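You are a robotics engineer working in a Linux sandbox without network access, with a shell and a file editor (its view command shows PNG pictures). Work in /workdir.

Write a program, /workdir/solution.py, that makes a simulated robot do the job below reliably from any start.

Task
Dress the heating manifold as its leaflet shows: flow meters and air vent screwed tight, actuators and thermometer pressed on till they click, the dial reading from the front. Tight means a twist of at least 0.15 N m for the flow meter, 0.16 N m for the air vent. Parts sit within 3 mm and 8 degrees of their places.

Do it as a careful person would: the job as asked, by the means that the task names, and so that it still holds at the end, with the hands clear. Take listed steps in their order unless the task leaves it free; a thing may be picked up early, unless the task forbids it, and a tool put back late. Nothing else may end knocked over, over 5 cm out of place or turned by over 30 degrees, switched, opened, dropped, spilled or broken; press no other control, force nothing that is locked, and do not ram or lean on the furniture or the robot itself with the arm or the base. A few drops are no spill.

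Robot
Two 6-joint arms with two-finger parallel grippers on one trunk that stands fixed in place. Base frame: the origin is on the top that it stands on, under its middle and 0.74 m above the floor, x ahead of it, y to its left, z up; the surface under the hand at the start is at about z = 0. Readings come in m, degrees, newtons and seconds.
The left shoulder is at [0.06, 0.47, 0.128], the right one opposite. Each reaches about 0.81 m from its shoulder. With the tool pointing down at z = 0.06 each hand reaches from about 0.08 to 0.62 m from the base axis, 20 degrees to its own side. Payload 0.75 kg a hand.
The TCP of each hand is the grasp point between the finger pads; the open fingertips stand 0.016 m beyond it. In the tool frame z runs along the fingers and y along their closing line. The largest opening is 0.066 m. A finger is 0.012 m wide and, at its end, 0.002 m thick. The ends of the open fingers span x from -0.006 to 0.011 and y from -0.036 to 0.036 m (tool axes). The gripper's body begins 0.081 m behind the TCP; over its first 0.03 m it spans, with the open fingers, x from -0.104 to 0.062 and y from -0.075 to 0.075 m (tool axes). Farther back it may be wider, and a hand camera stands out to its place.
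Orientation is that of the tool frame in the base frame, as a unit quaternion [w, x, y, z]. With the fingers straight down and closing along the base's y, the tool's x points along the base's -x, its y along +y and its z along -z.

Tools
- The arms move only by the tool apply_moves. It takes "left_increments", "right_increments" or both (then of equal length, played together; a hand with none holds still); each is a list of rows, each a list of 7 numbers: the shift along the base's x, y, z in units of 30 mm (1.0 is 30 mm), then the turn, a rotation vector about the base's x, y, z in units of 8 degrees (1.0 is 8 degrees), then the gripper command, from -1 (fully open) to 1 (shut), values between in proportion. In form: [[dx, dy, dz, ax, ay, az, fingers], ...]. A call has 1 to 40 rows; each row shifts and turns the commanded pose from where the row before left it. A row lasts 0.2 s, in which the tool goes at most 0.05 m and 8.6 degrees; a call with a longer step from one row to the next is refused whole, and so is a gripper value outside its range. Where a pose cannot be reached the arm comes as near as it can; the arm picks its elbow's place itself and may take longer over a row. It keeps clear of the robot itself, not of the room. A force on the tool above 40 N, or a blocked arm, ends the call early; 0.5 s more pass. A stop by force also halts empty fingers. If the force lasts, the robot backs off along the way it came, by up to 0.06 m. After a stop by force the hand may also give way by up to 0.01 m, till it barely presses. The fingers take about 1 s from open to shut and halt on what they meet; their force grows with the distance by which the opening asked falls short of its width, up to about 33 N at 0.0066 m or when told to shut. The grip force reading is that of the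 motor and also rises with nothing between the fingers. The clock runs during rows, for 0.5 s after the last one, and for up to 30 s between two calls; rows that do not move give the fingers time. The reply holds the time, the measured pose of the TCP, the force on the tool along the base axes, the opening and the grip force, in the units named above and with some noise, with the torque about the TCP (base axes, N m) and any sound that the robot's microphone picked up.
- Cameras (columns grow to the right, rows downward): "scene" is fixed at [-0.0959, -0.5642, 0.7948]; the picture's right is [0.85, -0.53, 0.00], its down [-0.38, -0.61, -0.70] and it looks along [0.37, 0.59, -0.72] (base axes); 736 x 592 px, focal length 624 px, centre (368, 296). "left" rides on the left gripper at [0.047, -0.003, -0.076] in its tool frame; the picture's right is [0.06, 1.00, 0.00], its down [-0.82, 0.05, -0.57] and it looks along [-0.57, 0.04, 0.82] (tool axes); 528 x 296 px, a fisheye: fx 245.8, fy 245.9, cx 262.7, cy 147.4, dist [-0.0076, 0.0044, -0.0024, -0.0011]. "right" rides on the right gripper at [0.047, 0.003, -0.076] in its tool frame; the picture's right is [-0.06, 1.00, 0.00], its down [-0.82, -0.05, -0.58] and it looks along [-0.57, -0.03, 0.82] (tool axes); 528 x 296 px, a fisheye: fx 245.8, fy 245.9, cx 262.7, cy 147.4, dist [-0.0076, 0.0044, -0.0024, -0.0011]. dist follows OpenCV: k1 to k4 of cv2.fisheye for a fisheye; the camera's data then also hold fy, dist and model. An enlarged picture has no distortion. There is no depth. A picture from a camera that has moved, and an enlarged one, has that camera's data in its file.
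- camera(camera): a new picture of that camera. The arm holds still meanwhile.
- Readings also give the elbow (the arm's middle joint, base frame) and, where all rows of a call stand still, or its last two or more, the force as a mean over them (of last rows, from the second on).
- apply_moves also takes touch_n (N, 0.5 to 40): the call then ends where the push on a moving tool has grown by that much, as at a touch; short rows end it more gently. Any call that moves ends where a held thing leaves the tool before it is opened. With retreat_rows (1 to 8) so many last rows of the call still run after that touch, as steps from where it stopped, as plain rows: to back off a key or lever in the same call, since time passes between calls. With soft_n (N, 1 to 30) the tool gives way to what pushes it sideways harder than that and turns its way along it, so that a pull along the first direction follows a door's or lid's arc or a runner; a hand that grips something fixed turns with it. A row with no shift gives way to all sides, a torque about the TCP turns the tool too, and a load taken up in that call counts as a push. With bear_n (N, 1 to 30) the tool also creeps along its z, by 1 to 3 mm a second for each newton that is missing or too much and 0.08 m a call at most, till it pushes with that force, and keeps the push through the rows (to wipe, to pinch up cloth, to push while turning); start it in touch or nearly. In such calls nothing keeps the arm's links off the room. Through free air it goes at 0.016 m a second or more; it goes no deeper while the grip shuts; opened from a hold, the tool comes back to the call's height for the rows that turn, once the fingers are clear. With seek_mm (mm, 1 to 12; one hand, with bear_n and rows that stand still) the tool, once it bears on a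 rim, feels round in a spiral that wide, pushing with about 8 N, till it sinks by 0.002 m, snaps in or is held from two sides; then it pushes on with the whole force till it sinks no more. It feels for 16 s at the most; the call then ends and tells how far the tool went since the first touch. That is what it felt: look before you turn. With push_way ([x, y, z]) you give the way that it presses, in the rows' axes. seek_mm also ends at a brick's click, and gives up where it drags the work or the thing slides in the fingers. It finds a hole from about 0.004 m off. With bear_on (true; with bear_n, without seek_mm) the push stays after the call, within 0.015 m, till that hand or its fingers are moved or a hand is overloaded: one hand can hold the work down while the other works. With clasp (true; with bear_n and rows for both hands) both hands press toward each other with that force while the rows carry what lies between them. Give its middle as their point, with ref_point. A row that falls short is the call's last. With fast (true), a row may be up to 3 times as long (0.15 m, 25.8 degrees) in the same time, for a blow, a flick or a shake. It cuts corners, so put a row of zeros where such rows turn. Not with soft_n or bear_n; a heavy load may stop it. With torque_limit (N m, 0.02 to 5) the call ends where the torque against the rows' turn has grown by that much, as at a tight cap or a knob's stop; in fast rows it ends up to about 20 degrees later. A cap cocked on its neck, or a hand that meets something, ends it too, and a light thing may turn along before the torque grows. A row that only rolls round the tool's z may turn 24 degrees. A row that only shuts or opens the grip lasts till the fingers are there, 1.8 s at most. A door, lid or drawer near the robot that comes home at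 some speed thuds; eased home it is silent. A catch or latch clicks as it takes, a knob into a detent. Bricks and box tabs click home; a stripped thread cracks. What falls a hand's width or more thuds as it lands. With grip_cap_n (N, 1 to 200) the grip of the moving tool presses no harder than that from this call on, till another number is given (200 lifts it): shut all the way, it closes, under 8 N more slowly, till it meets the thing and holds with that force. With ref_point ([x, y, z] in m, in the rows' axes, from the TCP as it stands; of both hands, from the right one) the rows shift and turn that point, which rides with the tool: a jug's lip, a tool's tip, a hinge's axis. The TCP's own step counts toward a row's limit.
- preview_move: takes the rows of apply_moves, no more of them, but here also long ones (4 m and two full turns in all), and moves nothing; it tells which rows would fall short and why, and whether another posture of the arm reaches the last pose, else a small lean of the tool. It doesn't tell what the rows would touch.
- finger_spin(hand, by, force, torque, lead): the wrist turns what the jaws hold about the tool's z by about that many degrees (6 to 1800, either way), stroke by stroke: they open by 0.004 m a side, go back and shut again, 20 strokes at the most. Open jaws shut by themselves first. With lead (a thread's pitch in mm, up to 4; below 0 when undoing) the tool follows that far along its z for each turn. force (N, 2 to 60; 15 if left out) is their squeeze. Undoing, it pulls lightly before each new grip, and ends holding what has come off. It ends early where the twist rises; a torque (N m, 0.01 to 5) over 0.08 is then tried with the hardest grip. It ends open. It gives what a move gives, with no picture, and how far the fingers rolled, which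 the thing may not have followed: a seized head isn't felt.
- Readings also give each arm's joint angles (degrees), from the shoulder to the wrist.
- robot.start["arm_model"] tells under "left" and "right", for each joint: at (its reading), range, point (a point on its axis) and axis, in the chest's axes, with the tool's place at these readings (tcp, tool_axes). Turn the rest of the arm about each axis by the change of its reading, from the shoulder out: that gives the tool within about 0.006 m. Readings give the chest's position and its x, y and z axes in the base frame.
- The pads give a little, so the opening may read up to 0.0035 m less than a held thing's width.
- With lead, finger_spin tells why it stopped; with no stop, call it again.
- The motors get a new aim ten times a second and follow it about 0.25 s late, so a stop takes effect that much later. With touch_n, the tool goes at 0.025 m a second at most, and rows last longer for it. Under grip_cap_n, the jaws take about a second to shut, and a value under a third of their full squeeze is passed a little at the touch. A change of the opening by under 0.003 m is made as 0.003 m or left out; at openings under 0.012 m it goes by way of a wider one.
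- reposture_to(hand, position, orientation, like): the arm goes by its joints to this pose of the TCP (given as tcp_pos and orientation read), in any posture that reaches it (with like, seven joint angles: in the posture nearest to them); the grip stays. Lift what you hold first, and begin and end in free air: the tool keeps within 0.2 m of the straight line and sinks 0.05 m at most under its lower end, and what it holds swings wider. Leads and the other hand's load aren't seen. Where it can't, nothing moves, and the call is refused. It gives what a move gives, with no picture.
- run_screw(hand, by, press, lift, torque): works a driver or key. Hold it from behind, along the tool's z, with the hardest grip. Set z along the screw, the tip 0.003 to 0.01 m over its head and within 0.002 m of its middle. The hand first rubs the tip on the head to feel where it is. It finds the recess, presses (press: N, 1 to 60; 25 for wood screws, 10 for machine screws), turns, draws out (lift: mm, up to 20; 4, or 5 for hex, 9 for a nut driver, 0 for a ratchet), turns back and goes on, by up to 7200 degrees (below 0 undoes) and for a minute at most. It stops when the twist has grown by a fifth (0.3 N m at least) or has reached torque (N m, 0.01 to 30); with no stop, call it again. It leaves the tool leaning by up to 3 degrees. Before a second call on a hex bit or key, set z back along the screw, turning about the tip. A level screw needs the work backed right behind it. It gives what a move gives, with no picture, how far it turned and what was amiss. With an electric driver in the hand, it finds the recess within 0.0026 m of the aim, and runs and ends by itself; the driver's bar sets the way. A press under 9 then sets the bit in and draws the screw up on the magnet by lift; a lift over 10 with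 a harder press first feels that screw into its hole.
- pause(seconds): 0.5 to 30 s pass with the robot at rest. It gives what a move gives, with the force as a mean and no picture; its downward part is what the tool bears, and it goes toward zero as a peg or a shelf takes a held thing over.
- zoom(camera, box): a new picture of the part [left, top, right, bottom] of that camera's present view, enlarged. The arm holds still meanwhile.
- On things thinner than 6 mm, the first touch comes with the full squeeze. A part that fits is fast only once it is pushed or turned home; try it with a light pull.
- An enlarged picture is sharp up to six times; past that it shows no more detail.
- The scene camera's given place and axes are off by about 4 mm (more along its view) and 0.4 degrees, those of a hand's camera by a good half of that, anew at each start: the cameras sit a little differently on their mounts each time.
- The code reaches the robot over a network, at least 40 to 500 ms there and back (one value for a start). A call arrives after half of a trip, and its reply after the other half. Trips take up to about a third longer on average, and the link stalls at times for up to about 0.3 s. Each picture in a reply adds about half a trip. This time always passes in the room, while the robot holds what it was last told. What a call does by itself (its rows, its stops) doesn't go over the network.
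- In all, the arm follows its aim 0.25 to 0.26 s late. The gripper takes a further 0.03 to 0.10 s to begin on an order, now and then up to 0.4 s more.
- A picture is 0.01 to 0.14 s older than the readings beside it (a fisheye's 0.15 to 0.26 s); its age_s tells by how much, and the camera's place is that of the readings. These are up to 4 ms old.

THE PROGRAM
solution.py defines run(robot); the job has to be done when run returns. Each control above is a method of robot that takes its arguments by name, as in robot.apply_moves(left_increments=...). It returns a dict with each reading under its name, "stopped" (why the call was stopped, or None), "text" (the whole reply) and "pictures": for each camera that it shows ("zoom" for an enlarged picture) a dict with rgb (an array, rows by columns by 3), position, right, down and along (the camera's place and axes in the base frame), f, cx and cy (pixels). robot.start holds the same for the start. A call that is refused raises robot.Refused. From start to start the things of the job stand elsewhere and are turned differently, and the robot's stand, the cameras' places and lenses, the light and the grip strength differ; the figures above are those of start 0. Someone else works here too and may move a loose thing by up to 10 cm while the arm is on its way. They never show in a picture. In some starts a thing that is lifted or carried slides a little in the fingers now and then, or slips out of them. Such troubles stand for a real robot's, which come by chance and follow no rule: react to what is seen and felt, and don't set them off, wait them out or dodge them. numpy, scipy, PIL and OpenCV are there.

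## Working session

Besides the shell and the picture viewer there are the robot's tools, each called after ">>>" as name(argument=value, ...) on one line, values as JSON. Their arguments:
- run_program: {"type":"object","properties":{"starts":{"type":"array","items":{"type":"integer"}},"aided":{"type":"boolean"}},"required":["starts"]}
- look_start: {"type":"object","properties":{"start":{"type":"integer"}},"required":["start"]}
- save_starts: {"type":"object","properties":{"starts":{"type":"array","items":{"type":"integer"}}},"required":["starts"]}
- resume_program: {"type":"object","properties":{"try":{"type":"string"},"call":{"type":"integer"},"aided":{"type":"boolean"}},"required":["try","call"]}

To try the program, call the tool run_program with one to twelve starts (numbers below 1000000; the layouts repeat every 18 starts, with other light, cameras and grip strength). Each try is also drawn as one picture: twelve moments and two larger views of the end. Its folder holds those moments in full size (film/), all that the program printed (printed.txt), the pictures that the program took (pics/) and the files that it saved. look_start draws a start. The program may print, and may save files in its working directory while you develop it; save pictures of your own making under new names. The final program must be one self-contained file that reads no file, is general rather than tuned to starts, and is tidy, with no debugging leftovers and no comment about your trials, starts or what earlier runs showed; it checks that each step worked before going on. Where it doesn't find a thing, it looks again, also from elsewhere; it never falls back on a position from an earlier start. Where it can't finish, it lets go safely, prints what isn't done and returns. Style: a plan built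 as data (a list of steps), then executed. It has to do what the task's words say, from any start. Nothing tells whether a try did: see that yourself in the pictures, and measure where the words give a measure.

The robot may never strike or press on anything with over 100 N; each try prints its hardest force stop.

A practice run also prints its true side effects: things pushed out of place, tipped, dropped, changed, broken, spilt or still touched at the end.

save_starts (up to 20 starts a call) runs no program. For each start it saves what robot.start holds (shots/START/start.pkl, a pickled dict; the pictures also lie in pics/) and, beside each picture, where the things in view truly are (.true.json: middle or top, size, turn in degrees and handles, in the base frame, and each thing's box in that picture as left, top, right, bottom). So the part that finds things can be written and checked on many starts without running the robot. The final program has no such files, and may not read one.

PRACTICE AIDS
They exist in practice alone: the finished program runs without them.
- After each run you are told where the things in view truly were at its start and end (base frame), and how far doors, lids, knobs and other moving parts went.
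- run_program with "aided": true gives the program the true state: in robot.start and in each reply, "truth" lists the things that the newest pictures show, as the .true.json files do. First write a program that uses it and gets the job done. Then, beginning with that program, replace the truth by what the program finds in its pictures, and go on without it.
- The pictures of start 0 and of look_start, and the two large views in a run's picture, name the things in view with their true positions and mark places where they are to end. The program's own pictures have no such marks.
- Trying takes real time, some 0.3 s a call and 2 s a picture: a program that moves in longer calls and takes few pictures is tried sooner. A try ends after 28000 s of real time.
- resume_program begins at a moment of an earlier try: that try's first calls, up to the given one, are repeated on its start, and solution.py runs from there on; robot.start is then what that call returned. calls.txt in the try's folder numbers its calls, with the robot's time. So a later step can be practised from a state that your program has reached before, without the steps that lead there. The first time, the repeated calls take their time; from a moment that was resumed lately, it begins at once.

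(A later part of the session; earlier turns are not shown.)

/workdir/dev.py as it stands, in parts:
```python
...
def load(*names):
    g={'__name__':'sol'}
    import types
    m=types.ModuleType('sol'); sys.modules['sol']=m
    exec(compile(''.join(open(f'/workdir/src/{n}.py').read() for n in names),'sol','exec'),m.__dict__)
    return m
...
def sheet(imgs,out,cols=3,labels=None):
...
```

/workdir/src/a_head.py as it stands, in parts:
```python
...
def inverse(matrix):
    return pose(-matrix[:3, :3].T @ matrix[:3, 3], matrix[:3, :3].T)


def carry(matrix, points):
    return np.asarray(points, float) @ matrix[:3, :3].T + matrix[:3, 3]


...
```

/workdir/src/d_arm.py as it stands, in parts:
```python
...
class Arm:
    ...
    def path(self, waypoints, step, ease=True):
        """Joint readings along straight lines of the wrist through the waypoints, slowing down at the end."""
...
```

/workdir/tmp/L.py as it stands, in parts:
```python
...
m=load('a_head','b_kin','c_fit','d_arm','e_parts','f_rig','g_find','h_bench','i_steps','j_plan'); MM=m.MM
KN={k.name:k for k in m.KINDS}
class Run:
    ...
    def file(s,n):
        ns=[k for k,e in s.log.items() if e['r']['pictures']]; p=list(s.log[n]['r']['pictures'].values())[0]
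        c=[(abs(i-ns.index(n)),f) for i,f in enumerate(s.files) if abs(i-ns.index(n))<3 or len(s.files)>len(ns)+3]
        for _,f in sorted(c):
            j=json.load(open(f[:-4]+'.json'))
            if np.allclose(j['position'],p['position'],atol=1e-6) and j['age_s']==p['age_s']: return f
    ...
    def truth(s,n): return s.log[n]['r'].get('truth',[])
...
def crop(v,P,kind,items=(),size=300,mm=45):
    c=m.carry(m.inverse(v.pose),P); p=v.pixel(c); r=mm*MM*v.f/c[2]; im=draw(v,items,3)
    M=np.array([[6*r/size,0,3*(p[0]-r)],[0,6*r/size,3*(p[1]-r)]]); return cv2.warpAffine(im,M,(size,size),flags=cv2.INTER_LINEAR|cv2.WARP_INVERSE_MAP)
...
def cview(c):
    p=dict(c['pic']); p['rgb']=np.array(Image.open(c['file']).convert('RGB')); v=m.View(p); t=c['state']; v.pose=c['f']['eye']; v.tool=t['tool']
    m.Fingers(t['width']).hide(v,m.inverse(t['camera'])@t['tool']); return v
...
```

>>> run_program(starts=[54,55,56,57,58,59,60,61,63,64,65,69], aided=true)

```text
start 54: the program ran to its end; ended at 1067 s after 304 calls; force stops 0; side effects: none; picture: runs/031_start54/film.png
truly, at the start (base frame, m): heating manifold middle [0.313, 0.009, 0.061], turned -18.0 degrees; adapter ring middle [0.292, 0.401, 0.017], turned -63.0 degrees; adapter ring middle [0.29, 0.229, 0.017], turned -40.0 degrees; adapter ring middle [0.193, 0.355, 0.015], turned -178.0 degrees; actuator middle [0.392, 0.392, 0.03], turned 131.0 degrees; actuator middle [0.387, 0.274, 0.036], turned -91.0 degrees; actuator middle [0.386, 0.199, 0.036], turned -91.0 degrees; flow meter middle [0.391, -0.231, 0.049], turned -91.0 degrees; flow meter middle [0.391, -0.291, 0.049], turned -91.0 degrees; flow meter middle [0.39, -0.351, 0.049], turned -91.0 degrees; air vent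 middle [0.281, -0.24, 0.046], turned -91.0 degrees; dial thermometer middle [0.28, -0.33, 0.03], turned -91.0 degrees; manifold kit board middle [0.344, -0.005, 0.017], turned -91.0 degrees; manifold leaflet middle [0.623, 0.086, 0.133], turned -90.0 degrees
truly, at the end (base frame, m): heating manifold middle [0.313, 0.009, 0.061], turned -18.0 degrees; adapter ring middle [0.292, 0.401, 0.017], turned -63.0 degrees; adapter ring middle [0.29, 0.229, 0.017], turned -40.0 degrees; adapter ring middle [0.193, 0.355, 0.015], turned -179.0 degrees; actuator middle [0.388, 0.391, 0.03], turned -164.0 degrees; actuator middle [0.387, 0.274, 0.036], turned -91.0 degrees; actuator middle [0.386, 0.199, 0.036], turned -91.0 degrees; flow meter middle [0.381, 0.039, 0.13], turned -80.0 degrees; flow meter middle [0.318, -0.252, 0.022], turned -18.0 degrees; flow meter middle [0.267, 0.077, 0.13], turned -34.0 degrees; air vent middle [0.288, -0.199, 0.035], turned 67.0 degrees; dial thermometer middle [0.28, -0.33, 0.03], turned -91.0 degrees; wax tin middle [0.23, 0.635, 0.01], turned -90.0 degrees; yellow carton middle [0.265, 0.715, 0.009], turned -84.0 degrees; manifold leaflet middle [0.623, 0.086, 0.133], turned -90.0 degrees
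truly, parts that move: brown mailer right inner wall turns from 90 (shut) to 0 (open) degrees: 0 at the start, 0 to 0 on the way, 0 at the end; brown mailer right lid wing turns from 90 (shut) to 0 (open) degrees: 0 at the start, 0 to 0 on the way, 0 at the end; brown mailer right wall top turns from 90 (shut) to 0 (open) degrees: 0 at the start, 0 to 0 on the way, 0 at the end
set in the flow meter 3: practice drop
set in the air vent: practice drop
set in the air vent: there is no air vent that a hand can take
set in the air vent: there is no air vent that a hand can take
set in the air vent: there is no air vent that a hand can take
calls 304 sim 1067 s real 3303 s

start 55: the program ran to its end; ended at 1089 s after 297 calls; force stops 0; side effects: none; picture: runs/031_start55/film.png
truly, at the start (base frame, m): heating manifold middle [0.313, -0.027, 0.061], turned -91.0 degrees; adapter ring middle [0.214, 0.326, 0.017], turned -137.0 degrees; adapter ring middle [0.284, 0.333, 0.017], turned -107.0 degrees; adapter ring middle [0.192, 0.258, 0.017], turned 103.0 degrees; actuator middle [0.38, 0.391, 0.03], turned -151.0 degrees; actuator middle [0.378, 0.252, 0.036], turned -91.0 degrees; actuator middle [0.377, 0.177, 0.036], turned -91.0 degrees; flow meter middle [0.379, -0.253, 0.049], turned -91.0 degrees; flow meter middle [0.378, -0.313, 0.049], turned -91.0 degrees; flow meter middle [0.377, -0.373, 0.049], turned -91.0 degrees; air vent middle [0.269, -0.261, 0.046], turned -91.0 degrees; dial thermometer middle [0.268, -0.351, 0.03], turned -91.0 degrees; manifold kit board middle [0.333, -0.027, 0.017], turned -91.0 degrees; manifold leaflet middle [0.651, -0.055, 0.133], turned -89.0 degrees
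truly, at the end (base frame, m): heating manifold middle [0.313, -0.027, 0.061], turned -91.0 degrees; adapter ring middle [0.214, 0.326, 0.017], turned -137.0 degrees; adapter ring middle [0.284, 0.333, 0.017], turned -107.0 degrees; adapter ring middle [0.192, 0.258, 0.017], turned 103.0 degrees; actuator middle [0.38, 0.391, 0.03], turned -151.0 degrees; actuator middle [0.378, 0.252, 0.036], turned -91.0 degrees; actuator middle [0.377, 0.177, 0.036], turned -91.0 degrees; flow meter middle [0.362, -0.083, 0.13], turned -62.0 degrees; flow meter middle [0.42, -0.315, 0.031], turned -89.0 degrees; flow meter middle [0.365, 0.037, 0.13], turned -107.0 degrees; air vent middle [0.272, -0.222, 0.035], turned 92.0 degrees; dial thermometer middle [0.268, -0.351, 0.03], turned -91.0 degrees; manifold kit board middle [0.333, -0.027, 0.017], turned -91.0 degrees; manifold leaflet middle [0.651, -0.055, 0.133], turned -89.0 degrees
truly, parts that move: brown mailer right inner wall turns from 90 (shut) to 0 (open) degrees: 0 at the start, 0 to 0 on the way, 0 at the end; brown mailer right lid wing turns from 90 (shut) to 0 (open) degrees: 0 at the start, 0 to 0 on the way, 0 at the end; brown mailer right wall top turns from 90 (shut) to 0 (open) degrees: 0 at the start, 0 to 0 on the way, 0 at the end
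set in the flow meter 1: practice drop
set in the air vent: practice drop
set in the air vent: practice drop
set in the air vent: there is no air vent that a hand can take
set in the air vent: there is no air vent that a hand can take
calls 297 sim 1089 s real 3308 s

start 56: the program ran to its end; ended at 1110 s after 284 calls; force stops 0; side effects: none; picture: runs/031_start56/film.png
truly, at the start (base frame, m): heating manifold middle [0.316, 0.041, 0.061], turned -11.0 degrees; adapter ring middle [0.257, 0.284, 0.017], turned -87.0 degrees; adapter ring middle [0.186, 0.365, 0.014], turned -168.0 degrees; adapter ring middle [0.24, 0.221, 0.017], turned 94.0 degrees; actuator middle [0.381, 0.381, 0.03], turned -151.0 degrees; actuator middle [0.385, 0.275, 0.036], turned -90.0 degrees; actuator middle [0.385, 0.2, 0.036], turned -90.0 degrees; flow meter middle [0.395, -0.23, 0.049], turned -90.0 degrees; flow meter middle [0.395, -0.29, 0.049], turned -90.0 degrees; flow meter middle [0.395, -0.35, 0.049], turned -90.0 degrees; air vent middle [0.285, -0.24, 0.046], turned -90.0 degrees; dial thermometer middle [0.285, -0.33, 0.03], turned -90.0 degrees; manifold kit board middle [0.345, -0.005, 0.017], turned -90.0 degrees; manifold leaflet middle [0.637, -0.006, 0.133], turned -91.0 degrees
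truly, at the end (base frame, m): heating manifold middle [0.316, 0.041, 0.061], turned -11.0 degrees; adapter ring middle [0.257, 0.284, 0.017], turned -87.0 degrees; adapter ring middle [0.185, 0.365, 0.014], turned -168.0 degrees; adapter ring middle [0.24, 0.221, 0.017], turned 94.0 degrees; actuator middle [0.378, 0.378, 0.03], turned -138.0 degrees; actuator middle [0.385, 0.275, 0.036], turned -90.0 degrees; actuator middle [0.385, 0.2, 0.036], turned -90.0 degrees; flow meter middle [0.379, 0.08, 0.13], turned 79.0 degrees; flow meter middle [0.319, -0.277, 0.022], turned 148.0 degrees; flow meter middle [0.261, 0.102, 0.13], turned -42.0 degrees; air vent middle [0.235, -0.247, 0.029], turned -91.0 degrees; dial thermometer middle [0.285, -0.33, 0.03], turned -90.0 degrees; wax tin middle [0.23, 0.635, 0.01], turned -90.0 degrees; yellow carton middle [0.265, 0.715, 0.009], turned -84.0 degrees; brown mailer right inner wall middle [0.103, 0.709, 0.002], turned to 0.0 degrees (shut 90.0, open 0.0); brown mailer right lid wing middle [0.276, 0.796, 0.002], turned to 0.0 degrees (shut 90.0, open 0.0)
truly, parts that move: brown mailer right inner wall turns from 90 (shut) to 0 (open) degrees: 0 at the start, 0 to 0 on the way, 0 at the end; brown mailer right lid wing turns from 90 (shut) to 0 (open) degrees: 0 at the start, 0 to 0 on the way, 0 at the end; brown mailer right back ear turns from 90 (shut) to 0 (open) degrees: 0 at the start, 0 to 0 on the way, 0 at the end
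set in the flow meter 3: practice drop
set in the air vent: practice drop
set in the air vent: there is no air vent that a hand can take
set in the air vent: there is no air vent that a hand can take
set in the air vent: practice drop
calls 284 sim 1110 s real 3302 s

start 57: the program ran to its end; ended at 911 s after 302 calls; force stops 0; side effects: none; picture: runs/031_start57/film.png
truly, at the start (base frame, m): heating manifold middle [0.326, 0.037, 0.061], turned 0.0 degrees; adapter ring middle [0.274, 0.194, 0.017], turned 131.0 degrees; adapter ring middle [0.303, 0.349, 0.017], turned -78.0 degrees; adapter ring middle [0.044, 0.195, 0.008], turned -91.0 degrees; actuator middle [0.389, 0.389, 0.03], turned 92.0 degrees; actuator middle [0.371, 0.267, 0.03], turned 37.0 degrees; actuator middle [0.393, 0.184, 0.03], turned -82.0 degrees; flow meter middle [0.395, -0.23, 0.049], turned -90.0 degrees; flow meter middle [0.395, -0.29, 0.049], turned -90.0 degrees; flow meter middle [0.395, -0.35, 0.049], turned -90.0 degrees; air vent middle [0.285, -0.24, 0.046], turned -90.0 degrees; dial thermometer middle [0.285, -0.33, 0.03], turned -90.0 degrees; manifold kit board middle [0.345, -0.005, 0.017], turned -90.0 degrees; manifold leaflet middle [0.618, 0.048, 0.133], turned -92.0 degrees
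truly, at the end (base frame, m): heating manifold middle [0.326, 0.037, 0.061], turned 0.0 degrees; adapter ring middle [0.381, -0.008, 0.1], turned 16.0 degrees; adapter ring middle [0.303, 0.349, 0.017], turned -78.0 degrees; adapter ring middle [0.044, 0.195, 0.008], turned -91.0 degrees; actuator middle [0.385, 0.389, 0.03], turned 171.0 degrees; actuator middle [0.369, 0.27, 0.03], turned 124.0 degrees; actuator middle [0.391, 0.184, 0.03], turned -166.0 degrees; flow meter middle [0.381, 0.087, 0.13], turned -90.0 degrees; flow meter middle [0.494, -0.309, 0.022], turned -174.0 degrees; flow meter middle [0.261, 0.087, 0.13], turned -29.0 degrees; air vent middle [0.444, 0.087, 0.129], turned 139.0 degrees; dial thermometer middle [0.444, -0.008, 0.109], turned -1.0 degrees; wax tin middle [0.23, 0.635, 0.01], turned -90.0 degrees; yellow carton middle [0.265, 0.715, 0.009], turned -84.0 degrees; brown mailer right inner wall middle [0.103, 0.709, 0.002], turned to 0.0 degrees (shut 90.0, open 0.0); brown mailer right lid wing middle [0.276, 0.796, 0.002], turned to 0.0 degrees (shut 90.0, open 0.0)
truly, parts that move: brown mailer right inner wall turns from 90 (shut) to 0 (open) degrees: 0 at the start, 0 to 0 on the way, 0 at the end; brown mailer right lid wing turns from 90 (shut) to 0 (open) degrees: 0 at the start, 0 to 0 on the way, 0 at the end; brown mailer right wall top turns from 90 (shut) to 0 (open) degrees: 0 at the start, 0 to 0 on the way, 0 at the end
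set in the flow meter 3: practice drop
set in the air vent: practice drop
set in the air vent: practice drop
set in the air vent: there is no air vent that a hand can take
set in the adapter ring 3: practice drop
set in the thermometer: practice drop
The manifold is dressed.
calls 302 sim 911 s real 2392 s

start 58: the program ran to its end; ended at 1165 s after 318 calls; force stops 0; side effects: heat meter1 on the floor; picture: runs/031_start58/film.png
truly, at the start (base frame, m): heating manifold middle [0.321, -0.01, 0.061], turned -91.0 degrees; adapter ring middle [0.226, 0.363, 0.017], turned 140.0 degrees; adapter ring middle [0.196, 0.068, 0.017], turned -139.0 degrees; adapter ring middle [0.212, 0.241, 0.017], turned 46.0 degrees; actuator middle [0.396, 0.403, 0.03], turned 156.0 degrees; actuator middle [0.38, 0.259, 0.03], turned 180.0 degrees; actuator middle [0.384, 0.194, 0.036], turned -91.0 degrees; flow meter middle [0.387, -0.236, 0.049], turned -91.0 degrees; flow meter middle [0.386, -0.296, 0.049], turned -91.0 degrees; flow meter middle [0.386, -0.356, 0.049], turned -91.0 degrees; air vent middle [0.277, -0.244, 0.046], turned -91.0 degrees; dial thermometer middle [0.276, -0.334, 0.03], turned -91.0 degrees; manifold kit board middle [0.341, -0.01, 0.017], turned -91.0 degrees; manifold leaflet middle [0.643, 0.085, 0.133], turned -92.0 degrees
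truly, at the end (base frame, m): heating manifold middle [0.321, -0.01, 0.061], turned -91.0 degrees; adapter ring middle [0.226, 0.363, 0.017], turned 140.0 degrees; adapter ring middle [0.196, 0.068, 0.017], turned -139.0 degrees; adapter ring middle [0.212, 0.241, 0.017], turned 46.0 degrees; actuator middle [0.392, 0.406, 0.03], turned 146.0 degrees; actuator middle [0.376, 0.259, 0.03], turned -178.0 degrees; actuator middle [0.384, 0.194, 0.036], turned -91.0 degrees; flow meter middle [0.372, 0.054, 0.13], turned -137.0 degrees; flow meter middle [0.82, -0.576, -0.727], turned 103.0 degrees; flow meter middle [0.37, -0.066, 0.13], turned -47.0 degrees; air vent middle [0.237, -0.385, 0.026], turned 81.0 degrees; dial thermometer middle [0.276, -0.334, 0.03], turned -91.0 degrees; manifold leaflet middle [0.643, 0.085, 0.133], turned -92.0 degrees; manifold kit board middle [0.341, -0.01, 0.017], turned -91.0 degrees
truly, parts that move: brown mailer right inner wall turns from 90 (shut) to 0 (open) degrees: 0 at the start, 0 to 0 on the way, 0 at the end; brown mailer right lid wing turns from 90 (shut) to 0 (open) degrees: 0 at the start, 0 to 0 on the way, 0 at the end; brown mailer right back ear turns from 90 (shut) to 0 (open) degrees: 0 at the start, 0 to 0 on the way, 0 at the end
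set in the flow meter 1: practice drop
set in the air vent: practice drop
set in the air vent: practice drop
set in the air vent: there is no air vent that a hand can take
set in the air vent: there is no air vent that a hand can take
calls 318 sim 1164 s real 3320 s

start 59: the program ran to its end; ended at 1082 s after 287 calls; force stops 0; side effects: none; picture: runs/031_start59/film.png
truly, at the start (base frame, m): heating manifold middle [0.322, -0.111, 0.061], turned -90.0 degrees; adapter ring middle [0.293, 0.303, 0.017], turned -169.0 degrees; adapter ring middle [0.232, 0.307, 0.017], turned 95.0 degrees; adapter ring middle [0.197, 0.09, 0.017], turned -43.0 degrees; actuator middle [0.37, 0.242, 0.03], turned 85.0 degrees; actuator middle [0.385, 0.168, 0.036], turned -90.0 degrees; actuator middle [0.384, 0.093, 0.036], turned -90.0 degrees; flow meter middle [0.391, -0.337, 0.049], turned -90.0 degrees; flow meter middle [0.39, -0.397, 0.049], turned -90.0 degrees; flow meter middle [0.39, -0.457, 0.049], turned -90.0 degrees; air vent middle [0.28, -0.346, 0.046], turned -90.0 degrees; dial thermometer middle [0.28, -0.436, 0.03], turned -90.0 degrees; manifold kit board middle [0.342, -0.111, 0.017], turned -90.0 degrees; manifold leaflet middle [0.643, -0.094, 0.133], turned -84.0 degrees
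truly, at the end (base frame, m): heating manifold middle [0.323, -0.111, 0.061], turned -90.0 degrees; adapter ring middle [0.293, 0.303, 0.017], turned -169.0 degrees; adapter ring middle [0.232, 0.307, 0.017], turned 95.0 degrees; adapter ring middle [0.197, 0.09, 0.017], turned -43.0 degrees; actuator middle [0.374, 0.242, 0.03], turned -7.0 degrees; actuator middle [0.385, 0.168, 0.036], turned -90.0 degrees; actuator middle [0.384, 0.093, 0.036], turned -90.0 degrees; flow meter middle [0.319, -0.348, 0.022], turned 177.0 degrees; flow meter middle [0.373, -0.047, 0.13], turned 90.0 degrees; flow meter middle [0.372, -0.167, 0.13], turned -45.0 degrees; air vent middle [0.27, -0.387, 0.035], turned 65.0 degrees; dial thermometer middle [0.28, -0.437, 0.03], turned -90.0 degrees; wax tin middle [0.23, 0.535, 0.01], turned -90.0 degrees; yellow carton middle [0.265, 0.615, 0.009], turned -84.0 degrees; mailer leaflet middle [0.494, 0.795, 0.133], turned -90.0 degrees; brown mailer right lid wing middle [0.276, 0.696, 0.002], turned to 0.0 degrees (shut 90.0, open 0.0)
truly, parts that move: brown mailer right lid wing turns from 90 (shut) to 0 (open) degrees: 0 at the start, 0 to 0 on the way, 0 at the end; brown mailer right back ear turns from 90 (shut) to 0 (open) degrees: 0 at the start, 0 to 0 on the way, 0 at the end; brown mailer right inner wall turns from 90 (shut) to 0 (open) degrees: 0 at the start, 0 to 0 on the way, 0 at the end
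set in the flow meter 1: practice drop
set in the air vent: practice drop
set in the air vent: there is no air vent that a hand can take
set in the air vent: there is no air vent that a hand can take
calls 287 sim 1082 s real 3300 s

start 60: the program ran to its end; ended at 1048 s after 292 calls; force stops 0; side effects: none; picture: runs/031_start60/film.png
truly, at the start (base frame, m): heating manifold middle [0.307, -0.062, 0.061], turned 10.0 degrees; adapter ring middle [0.187, 0.189, 0.014], turned -175.0 degrees; adapter ring middle [0.183, 0.297, 0.013], turned -82.0 degrees; adapter ring middle [0.213, 0.401, 0.017], turned -25.0 degrees; actuator middle [0.385, 0.35, 0.036], turned -90.0 degrees; actuator middle [0.381, 0.288, 0.03], turned -115.0 degrees; actuator middle [0.385, 0.2, 0.036], turned -90.0 degrees; flow meter middle [0.395, -0.23, 0.049], turned -90.0 degrees; flow meter middle [0.395, -0.29, 0.049], turned -90.0 degrees; flow meter middle [0.395, -0.35, 0.049], turned -90.0 degrees; air vent middle [0.285, -0.24, 0.046], turned -90.0 degrees; dial thermometer middle [0.285, -0.33, 0.03], turned -90.0 degrees; manifold kit board middle [0.345, -0.005, 0.017], turned -90.0 degrees; manifold leaflet middle [0.636, -0.062, 0.133], turned -90.0 degrees
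truly, at the end (base frame, m): heating manifold middle [0.307, -0.062, 0.061], turned 10.0 degrees; adapter ring middle [0.187, 0.189, 0.014], turned -175.0 degrees; adapter ring middle [0.183, 0.297, 0.013], turned -82.0 degrees; adapter ring middle [0.213, 0.401, 0.017], turned -25.0 degrees; actuator middle [0.385, 0.35, 0.036], turned -90.0 degrees; actuator middle [0.381, 0.286, 0.03], turned -92.0 degrees; actuator middle [0.385, 0.2, 0.036], turned -90.0 degrees; flow meter middle [0.234, -0.024, 0.13], turned -50.0 degrees; flow meter middle [0.352, -0.003, 0.13], turned -170.0 degrees; flow meter middle [0.386, -0.394, 0.03], turned -172.0 degrees; air vent middle [0.285, -0.281, 0.035], turned 85.0 degrees; dial thermometer middle [0.285, -0.331, 0.03], turned -88.0 degrees
truly, parts that move: brown mailer right inner wall turns from 90 (shut) to 0 (open) degrees: 0 at the start, 0 to 0 on the way, 0 at the end; brown mailer right lid wing turns from 90 (shut) to 0 (open) degrees: 0 at the start, 0 to 0 on the way, 0 at the end; brown mailer right wall top turns from 90 (shut) to 0 (open) degrees: 0 at the start, 0 to 0 on the way, 0 at the end
set in the flow meter 3: practice drop
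set in the air vent: practice drop
set in the air vent: there is no air vent that a hand can take
set in the air vent: there is no air vent that a hand can take
set in the air vent: there is no air vent that a hand can take
calls 292 sim 1048 s real 3303 s

start 61: the program ran to its end; ended at 1091 s after 294 calls; force stops 0; side effects: heat meter2 on the floor; picture: runs/031_start61/film.png
truly, at the start (base frame, m): heating manifold middle [0.335, -0.02, 0.061], turned -103.0 degrees; adapter ring middle [0.07, 0.253, 0.008], turned 125.0 degrees; adapter ring middle [0.24, 0.262, 0.017], turned -167.0 degrees; adapter ring middle [0.232, 0.423, 0.014], turned -163.0 degrees; actuator middle [0.373, 0.388, 0.03], turned 164.0 degrees; actuator middle [0.385, 0.275, 0.036], turned -90.0 degrees; actuator middle [0.385, 0.2, 0.036], turned -90.0 degrees; flow meter middle [0.395, -0.23, 0.049], turned -90.0 degrees; flow meter middle [0.395, -0.29, 0.049], turned -90.0 degrees; flow meter middle [0.395, -0.35, 0.049], turned -90.0 degrees; air vent middle [0.285, -0.24, 0.046], turned -90.0 degrees; dial thermometer middle [0.304, -0.334, 0.03], turned -152.0 degrees; manifold kit board middle [0.345, -0.005, 0.017], turned -90.0 degrees; manifold leaflet middle [0.628, -0.108, 0.133], turned -90.0 degrees
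truly, at the end (base frame, m): heating manifold middle [0.335, -0.02, 0.061], turned -103.0 degrees; adapter ring middle [0.07, 0.253, 0.008], turned 125.0 degrees; adapter ring middle [0.24, 0.262, 0.017], turned -167.0 degrees; adapter ring middle [0.232, 0.423, 0.014], turned -163.0 degrees; actuator middle [0.369, 0.389, 0.03], turned 168.0 degrees; actuator middle [0.385, 0.275, 0.036], turned -90.0 degrees; actuator middle [0.385, 0.2, 0.036], turned -90.0 degrees; flow meter middle [0.371, -0.085, 0.13], turned -73.0 degrees; flow meter middle [0.399, 0.032, 0.13], turned -87.0 degrees; flow meter middle [0.48, -1.175, -0.727], turned 10.0 degrees; air vent middle [0.283, -0.197, 0.033], turned 90.0 degrees; dial thermometer middle [0.304, -0.334, 0.03], turned -152.0 degrees; wax tin middle [0.23, 0.635, 0.01], turned -90.0 degrees; yellow carton middle [0.265, 0.715, 0.009], turned -84.0 degrees; brown mailer right inner wall middle [0.103, 0.709, 0.002], turned to 0.0 degrees (shut 90.0, open 0.0); brown mailer right wall top middle [0.103, 0.742, 0.002], turned to 0.0 degrees (shut 90.0, open 0.0)
truly, parts that move: brown mailer right inner wall turns from 90 (shut) to 0 (open) degrees: 0 at the start, 0 to 0 on the way, 0 at the end; brown mailer right lid wing turns from 90 (shut) to 0 (open) degrees: 0 at the start, 0 to 0 on the way, 0 at the end; brown mailer right wall top turns from 90 (shut) to 0 (open) degrees: 0 at the start, 0 to 0 on the way, 0 at the end
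set in the flow meter 1: practice drop
set in the air vent: practice drop
set in the air vent: practice drop
set in the air vent: there is no air vent that a hand can take
set in the air vent: there is no air vent that a hand can take
calls 294 sim 1090 s real 3308 s

start 63: the program ran to its end; ended at 1060 s after 294 calls; force stops 0; side effects: none; picture: runs/031_start63/film.png
truly, at the start (base frame, m): heating manifold middle [0.31, -0.045, 0.061], turned -171.0 degrees; adapter ring middle [0.253, 0.398, 0.014], turned -23.0 degrees; adapter ring middle [0.229, 0.323, 0.017], turned 8.0 degrees; adapter ring middle [0.255, 0.259, 0.017], turned 45.0 degrees; actuator middle [0.366, 0.324, 0.03], turned 15.0 degrees; actuator middle [0.376, 0.25, 0.036], turned -90.0 degrees; actuator middle [0.376, 0.175, 0.036], turned -90.0 degrees; flow meter middle [0.383, -0.255, 0.049], turned -90.0 degrees; flow meter middle [0.383, -0.315, 0.049], turned -90.0 degrees; flow meter middle [0.382, -0.375, 0.049], turned -90.0 degrees; air vent middle [0.273, -0.264, 0.046], turned -90.0 degrees; dial thermometer middle [0.273, -0.354, 0.03], turned -90.0 degrees; manifold kit board middle [0.334, -0.03, 0.017], turned -90.0 degrees; manifold leaflet middle [0.645, -0.079, 0.133], turned -87.0 degrees
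truly, at the end (base frame, m): heating manifold middle [0.31, -0.045, 0.061], turned -171.0 degrees; adapter ring middle [0.253, 0.398, 0.014], turned -23.0 degrees; adapter ring middle [0.229, 0.323, 0.017], turned 8.0 degrees; adapter ring middle [0.255, 0.259, 0.017], turned 45.0 degrees; actuator middle [0.366, 0.328, 0.03], turned 102.0 degrees; actuator middle [0.376, 0.25, 0.036], turned -90.0 degrees; actuator middle [0.376, 0.175, 0.036], turned -90.0 degrees; flow meter middle [0.382, -0.085, 0.13], turned 144.0 degrees; flow meter middle [0.311, -0.298, 0.022], turned 149.0 degrees; flow meter middle [0.263, -0.103, 0.13], turned -36.0 degrees; air vent middle [0.237, -0.216, 0.026], turned 130.0 degrees; dial thermometer middle [0.272, -0.354, 0.03], turned -90.0 degrees; manifold kit board middle [0.334, -0.03, 0.017], turned -90.0 degrees; wax tin middle [0.23, 0.635, 0.01], turned -90.0 degrees
truly, parts that move: brown mailer right inner wall turns from 90 (shut) to 0 (open) degrees: 0 at the start, 0 to 0 on the way, 0 at the end; brown mailer right lid wing turns from 90 (shut) to 0 (open) degrees: 0 at the start, 0 to 0 on the way, 0 at the end; brown mailer right wall top turns from 90 (shut) to 0 (open) degrees: 0 at the start, 0 to 0 on the way, 0 at the end
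set in the flow meter 1: practice drop
set in the air vent: practice drop
set in the air vent: there is no air vent that a hand can take
set in the air vent: there is no air vent that a hand can take
set in the air vent: there is no air vent that a hand can take
calls 294 sim 1060 s real 3311 s

start 64: the program ran to its end; ended at 1052 s after 272 calls; force stops 0; side effects: none; picture: runs/031_start64/film.png
truly, at the start (base frame, m): heating manifold middle [0.326, -0.118, 0.061], turned -90.0 degrees; adapter ring middle [0.202, 0.027, 0.017], turned 9.0 degrees; adapter ring middle [0.2, 0.254, 0.017], turned 159.0 degrees; adapter ring middle [0.298, 0.234, 0.017], turned 46.0 degrees; actuator middle [0.404, 0.265, 0.03], turned -76.0 degrees; actuator middle [0.403, 0.146, 0.03], turned -3.0 degrees; actuator middle [0.387, 0.087, 0.036], turned -90.0 degrees; flow meter middle [0.395, -0.343, 0.049], turned -90.0 degrees; flow meter middle [0.395, -0.403, 0.049], turned -90.0 degrees; flow meter middle [0.395, -0.463, 0.049], turned -90.0 degrees; air vent middle [0.285, -0.353, 0.046], turned -90.0 degrees; dial thermometer middle [0.285, -0.443, 0.03], turned -90.0 degrees; manifold kit board middle [0.346, -0.118, 0.017], turned -90.0 degrees; manifold leaflet middle [0.636, -0.132, 0.133], turned -96.0 degrees
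truly, at the end (base frame, m): heating manifold middle [0.326, -0.118, 0.061], turned -90.0 degrees; adapter ring middle [0.202, 0.027, 0.017], turned 9.0 degrees; adapter ring middle [0.2, 0.254, 0.017], turned 159.0 degrees; adapter ring middle [0.298, 0.234, 0.017], turned 46.0 degrees; actuator middle [0.4, 0.263, 0.03], turned -157.0 degrees; actuator middle [0.404, 0.142, 0.03], turned -89.0 degrees; actuator middle [0.387, 0.087, 0.036], turned -90.0 degrees; flow meter middle [0.324, -0.359, 0.022], turned 175.0 degrees; flow meter middle [0.376, -0.053, 0.13], turned 119.0 degrees; flow meter middle [0.376, -0.173, 0.13], turned -45.0 degrees; air vent middle [0.289, -0.314, 0.036], turned 85.0 degrees; dial thermometer middle [0.285, -0.443, 0.03], turned -90.0 degrees; wax tin middle [0.23, 0.535, 0.01], turned -90.0 degrees; yellow carton middle [0.265, 0.615, 0.009], turned -84.0 degrees; brown mailer right lid wing middle [0.276, 0.696, 0.002], turned to 0.0 degrees (shut 90.0, open 0.0); brown mailer right back ear middle [0.188, 0.685, 0.002], turned to 0.0 degrees (shut 90.0, open 0.0)
truly, parts that move: brown mailer right lid wing turns from 90 (shut) to 0 (open) degrees: 0 at the start, 0 to 0 on the way, 0 at the end; brown mailer right back ear turns from 90 (shut) to 0 (open) degrees: 0 at the start, 0 to 0 on the way, 0 at the end; brown mailer right inner wall turns from 90 (shut) to 0 (open) degrees: 0 at the start, 0 to 0 on the way, 0 at the end
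set in the flow meter 1: practice drop
set in the air vent: practice drop
set in the air vent: there is no air vent that a hand can take
set in the air vent: there is no air vent that a hand can take
calls 272 sim 1052 s real 3319 s

start 65: the program ran to its end; ended at 1115 s after 342 calls; force stops 0; side effects: none; picture: runs/031_start65/film.png
truly, at the start (base frame, m): heating manifold middle [0.318, 0.028, 0.061], turned -176.0 degrees; adapter ring middle [0.219, 0.367, 0.017], turned -27.0 degrees; adapter ring middle [0.223, 0.254, 0.017], turned -130.0 degrees; adapter ring middle [0.288, 0.251, 0.017], turned 33.0 degrees; actuator middle [0.384, 0.332, 0.036], turned -92.0 degrees; actuator middle [0.382, 0.257, 0.036], turned -92.0 degrees; actuator middle [0.38, 0.182, 0.036], turned -92.0 degrees; flow meter middle [0.379, -0.248, 0.049], turned -92.0 degrees; flow meter middle [0.377, -0.308, 0.049], turned -92.0 degrees; flow meter middle [0.375, -0.368, 0.049], turned -92.0 degrees; air vent middle [0.268, -0.255, 0.046], turned -92.0 degrees; dial thermometer middle [0.266, -0.345, 0.03], turned -92.0 degrees; manifold kit board middle [0.335, -0.022, 0.017], turned -92.0 degrees; manifold leaflet middle [0.643, -0.092, 0.133], turned -84.0 degrees
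truly, at the end (base frame, m): heating manifold middle [0.318, 0.027, 0.061], turned -176.0 degrees; adapter ring middle [0.26, 0.068, 0.1], turned 77.0 degrees; adapter ring middle [0.223, 0.254, 0.017], turned -130.0 degrees; adapter ring middle [0.288, 0.251, 0.017], turned 33.0 degrees; actuator middle [0.384, 0.332, 0.036], turned -92.0 degrees; actuator middle [0.382, 0.257, 0.036], turned -92.0 degrees; actuator middle [0.38, 0.182, 0.036], turned -92.0 degrees; flow meter middle [0.386, -0.018, 0.13], turned 18.0 degrees; flow meter middle [0.313, -0.299, 0.022], turned 147.0 degrees; flow meter middle [0.267, -0.026, 0.13], turned -42.0 degrees; air vent middle [0.204, -0.031, 0.129], turned -15.0 degrees; dial thermometer middle [0.265, -0.398, 0.026], turned 88.0 degrees; wax tin middle [0.23, 0.635, 0.01], turned -90.0 degrees; yellow carton middle [0.265, 0.715, 0.009], turned -84.0 degrees; manifold kit board middle [0.335, -0.022, 0.017], turned -92.0 degrees; brown mailer right inner wall middle [0.103, 0.709, 0.002], turned to 0.0 degrees (shut 90.0, open 0.0)
truly, parts that move: brown mailer right inner wall turns from 90 (shut) to 0 (open) degrees: 0 at the start, 0 to 0 on the way, 0 at the end; brown mailer right lid wing turns from 90 (shut) to 0 (open) degrees: 0 at the start, 0 to 0 on the way, 0 at the end; brown mailer right back ear turns from 90 (shut) to 0 (open) degrees: 0 at the start, 0 to 0 on the way, 0 at the end; brown mailer right wall top turns from 90 (shut) to 0 (open) degrees: 0 at the start, 0 to 0 on the way, 0 at the end
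set in the flow meter 1: practice drop
set in the air vent: practice drop
set in the air vent: practice drop
set in the adapter ring 3: practice drop
set in the thermometer: practice drop
set in the thermometer: there is no dial thermometer that a hand can take
set in the thermometer: there is no dial thermometer that a hand can take
calls 342 sim 1115 s real 3337 s

start 69: the program ran to its end; ended at 607 s after 244 calls; force stops 0; side effects: none; picture: runs/031_start69/film.png
truly, at the start (base frame, m): heating manifold middle [0.311, -0.016, 0.061], turned -91.0 degrees; adapter ring middle [0.172, 0.353, 0.012], turned 23.0 degrees; adapter ring middle [0.291, 0.309, 0.017], turned -62.0 degrees; adapter ring middle [0.174, 0.204, 0.013], turned -31.0 degrees; actuator middle [0.398, 0.363, 0.03], turned 123.0 degrees; actuator middle [0.376, 0.263, 0.036], turned -91.0 degrees; actuator middle [0.375, 0.188, 0.036], turned -91.0 degrees; flow meter middle [0.376, -0.242, 0.049], turned -91.0 degrees; flow meter middle [0.375, -0.302, 0.049], turned -91.0 degrees; flow meter middle [0.374, -0.362, 0.049], turned -91.0 degrees; air vent middle [0.266, -0.25, 0.046], turned -91.0 degrees; dial thermometer middle [0.245, -0.351, 0.03], turned -139.0 degrees; manifold kit board middle [0.331, -0.016, 0.017], turned -91.0 degrees; manifold leaflet middle [0.621, 0.088, 0.133], turned -85.0 degrees
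truly, at the end (base frame, m): heating manifold middle [0.311, -0.016, 0.061], turned -91.0 degrees; adapter ring middle [0.172, 0.353, 0.012], turned 23.0 degrees; adapter ring middle [0.265, -0.07, 0.1], turned -49.0 degrees; adapter ring middle [0.174, 0.204, 0.013], turned -31.0 degrees; actuator middle [0.395, 0.366, 0.03], turned 142.0 degrees; actuator middle [0.376, 0.263, 0.036], turned -91.0 degrees; actuator middle [0.375, 0.188, 0.036], turned -91.0 degrees; flow meter middle [0.362, 0.048, 0.13], turned -152.0 degrees; flow meter middle [0.415, -0.3, 0.032], turned -83.0 degrees; flow meter middle [0.36, -0.072, 0.13], turned -62.0 degrees; air vent middle [0.359, -0.135, 0.129], turned -35.0 degrees; dial thermometer middle [0.264, -0.133, 0.109], turned -91.0 degrees; wax tin middle [0.23, 0.635, 0.01], turned -90.0 degrees; yellow carton middle [0.265, 0.715, 0.009], turned -84.0 degrees; brown mailer right inner wall middle [0.103, 0.709, 0.002], turned to 0.0 degrees (shut 90.0, open 0.0); brown mailer right lid wing middle [0.276, 0.796, 0.002], turned to 0.0 degrees (shut 90.0, open 0.0)
truly, parts that move: brown mailer right inner wall turns from 90 (shut) to 0 (open) degrees: 0 at the start, 0 to 0 on the way, 0 at the end; brown mailer right lid wing turns from 90 (shut) to 0 (open) degrees: 0 at the start, 0 to 0 on the way, 0 at the end
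set in the flow meter 1: practice drop
set in the air vent: practice drop
set in the air vent: practice drop
set in the adapter ring 3: practice drop
set in the thermometer: practice drop
The manifold is dressed.
calls 244 sim 607 s real 1501 s
```

```bash
cd /workdir/tmp
cat > d1.py <<'EOF'
from L import *
C=[]
for d in sorted(glob.glob('/workdir/runs/031_start*')):
    d=os.path.basename(d); R=Run(d)
    for n,e in R.log.items():
        if not e['r']['pictures'] or e['kw'].get('camera')=='scene': continue
        c=e['kw']['camera']; t=e['state'][c]
        if t['width']<0.04 and t['width']>0.02 and False: continue
        for T in R.truth(n):
            if T['name'] in KN and T['name'] not in('actuator','adapter ring') and T['tilt']>12 and -0.01<T['centre'][2]<0.06:
                p=dict(list(e['r']['pictures'].values())[0]); q=m.carry(m.inverse(t['camera']),T['centre']); u=p['f']*q[:2]/q[2]+[p['cx'],p['cy']]; W,H=2*p['cx'],0
                C.append(dict(run=d,n=n,pic=p,state=t,true=T,kind=T['name'],dist=np.linalg.norm(q),u=u,M=e['manifold'],f=dict(eye=t['camera']),fits=e.get('fits',[]),all=R.truth(n)))
    for c in C:
        if c['run']==d: c['file']=R.file(c['n'])
pickle.dump(C,open('drop.pkl','wb'))
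seen={}
for c in C:
    k=(c['run'],c['kind'],tuple(np.round(np.array(c['true']['centre'])*50)))
    if k not in seen or (c['dist']<seen[k]['dist'] and not cview(c).hidden[int(np.clip(c['u'][1],0,400)),int(np.clip(c['u'][0],0,600))]): seen[k]=c
S=[c for c in seen.values() if 'vent' in c['kind']]
print(len(C),len(S),cview(S[0]).rgb.shape)
sheet([crop(cview(c),c['true']['centre'],None,[],260,65) for c in S[:20]],'/workdir/tmp/o.png',5,[f"{c['run'][-2:]} {c['n']} t{c['true']['tilt']} d{c['dist']*100:.0f}" for c in S[:20]])
EOF
python3 d1.py
```

```text
Traceback (most recent call last):
  File "/workdir/tmp/d1.py", line 19, in <module>
    if k not in seen or (c['dist']<seen[k]['dist'] and not cview(c).hidden[int(np.clip(c['u'][1],0,400)),int(np.clip(c['u'][0],0,600))]): seen[k]=c
                                                           ~~~~~~~~~~~~~~~^^^^^^^^^^^^^^^^^^^^^^^^^^^^^^^^^^^^^^^^^^^^^^^^^^^^^^^^^^^^^
IndexError: index 586 is out of bounds for axis 1 with size 528
```

```bash
cd /workdir/tmp && cat > d2.py <<'EOF'
from L import *
C=pickle.load(open('drop.pkl','rb')); seen={}
for c in C:
    v=None; k=(c['run'],c['kind'],tuple(np.round(np.array(c['true']['centre'])*50)))
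    if 40<c['u'][0]<490 and 30<c['u'][1]<270 and (k not in seen or c['dist']<seen[k]['dist']): seen[k]=c
S=[c for c in seen.values() if sys.argv[1] in c['kind']]
print(len(C),len(S),cview(S[0]).rgb.shape)
sheet([crop(cview(c),c['true']['centre'],None,[],260,65) for c in S[:20]],'/workdir/tmp/o.png',5,[f"{c['run'][-2:]} {c['n']} t{c['true']['tilt']} d{c['dist']*100:.0f}" for c in S[:20]])
EOF
python3 d2.py vent
```

```text
1099 10 (528, 528, 3)
```

```bash
cd /workdir/tmp && sed -i "s/30<c\['u'\]\[1\]<270/30<c['u'][1]<490/" d2.py && python3 d2.py vent
```

```text
1099 11 (528, 528, 3)
```

View /workdir/tmp/o.png

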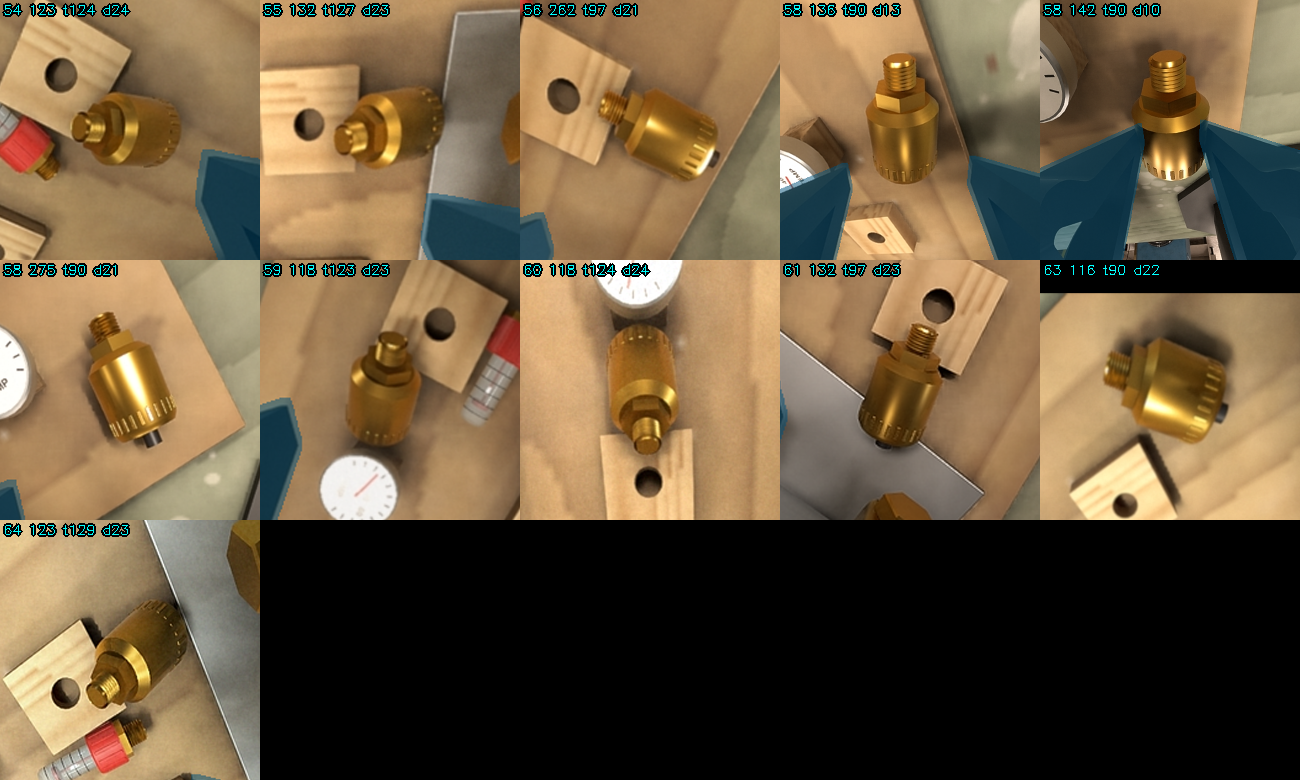

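```bash
cd /workdir/tmp && python3 d2.py meter
```

```text
1099 12 (528, 528, 3)
```

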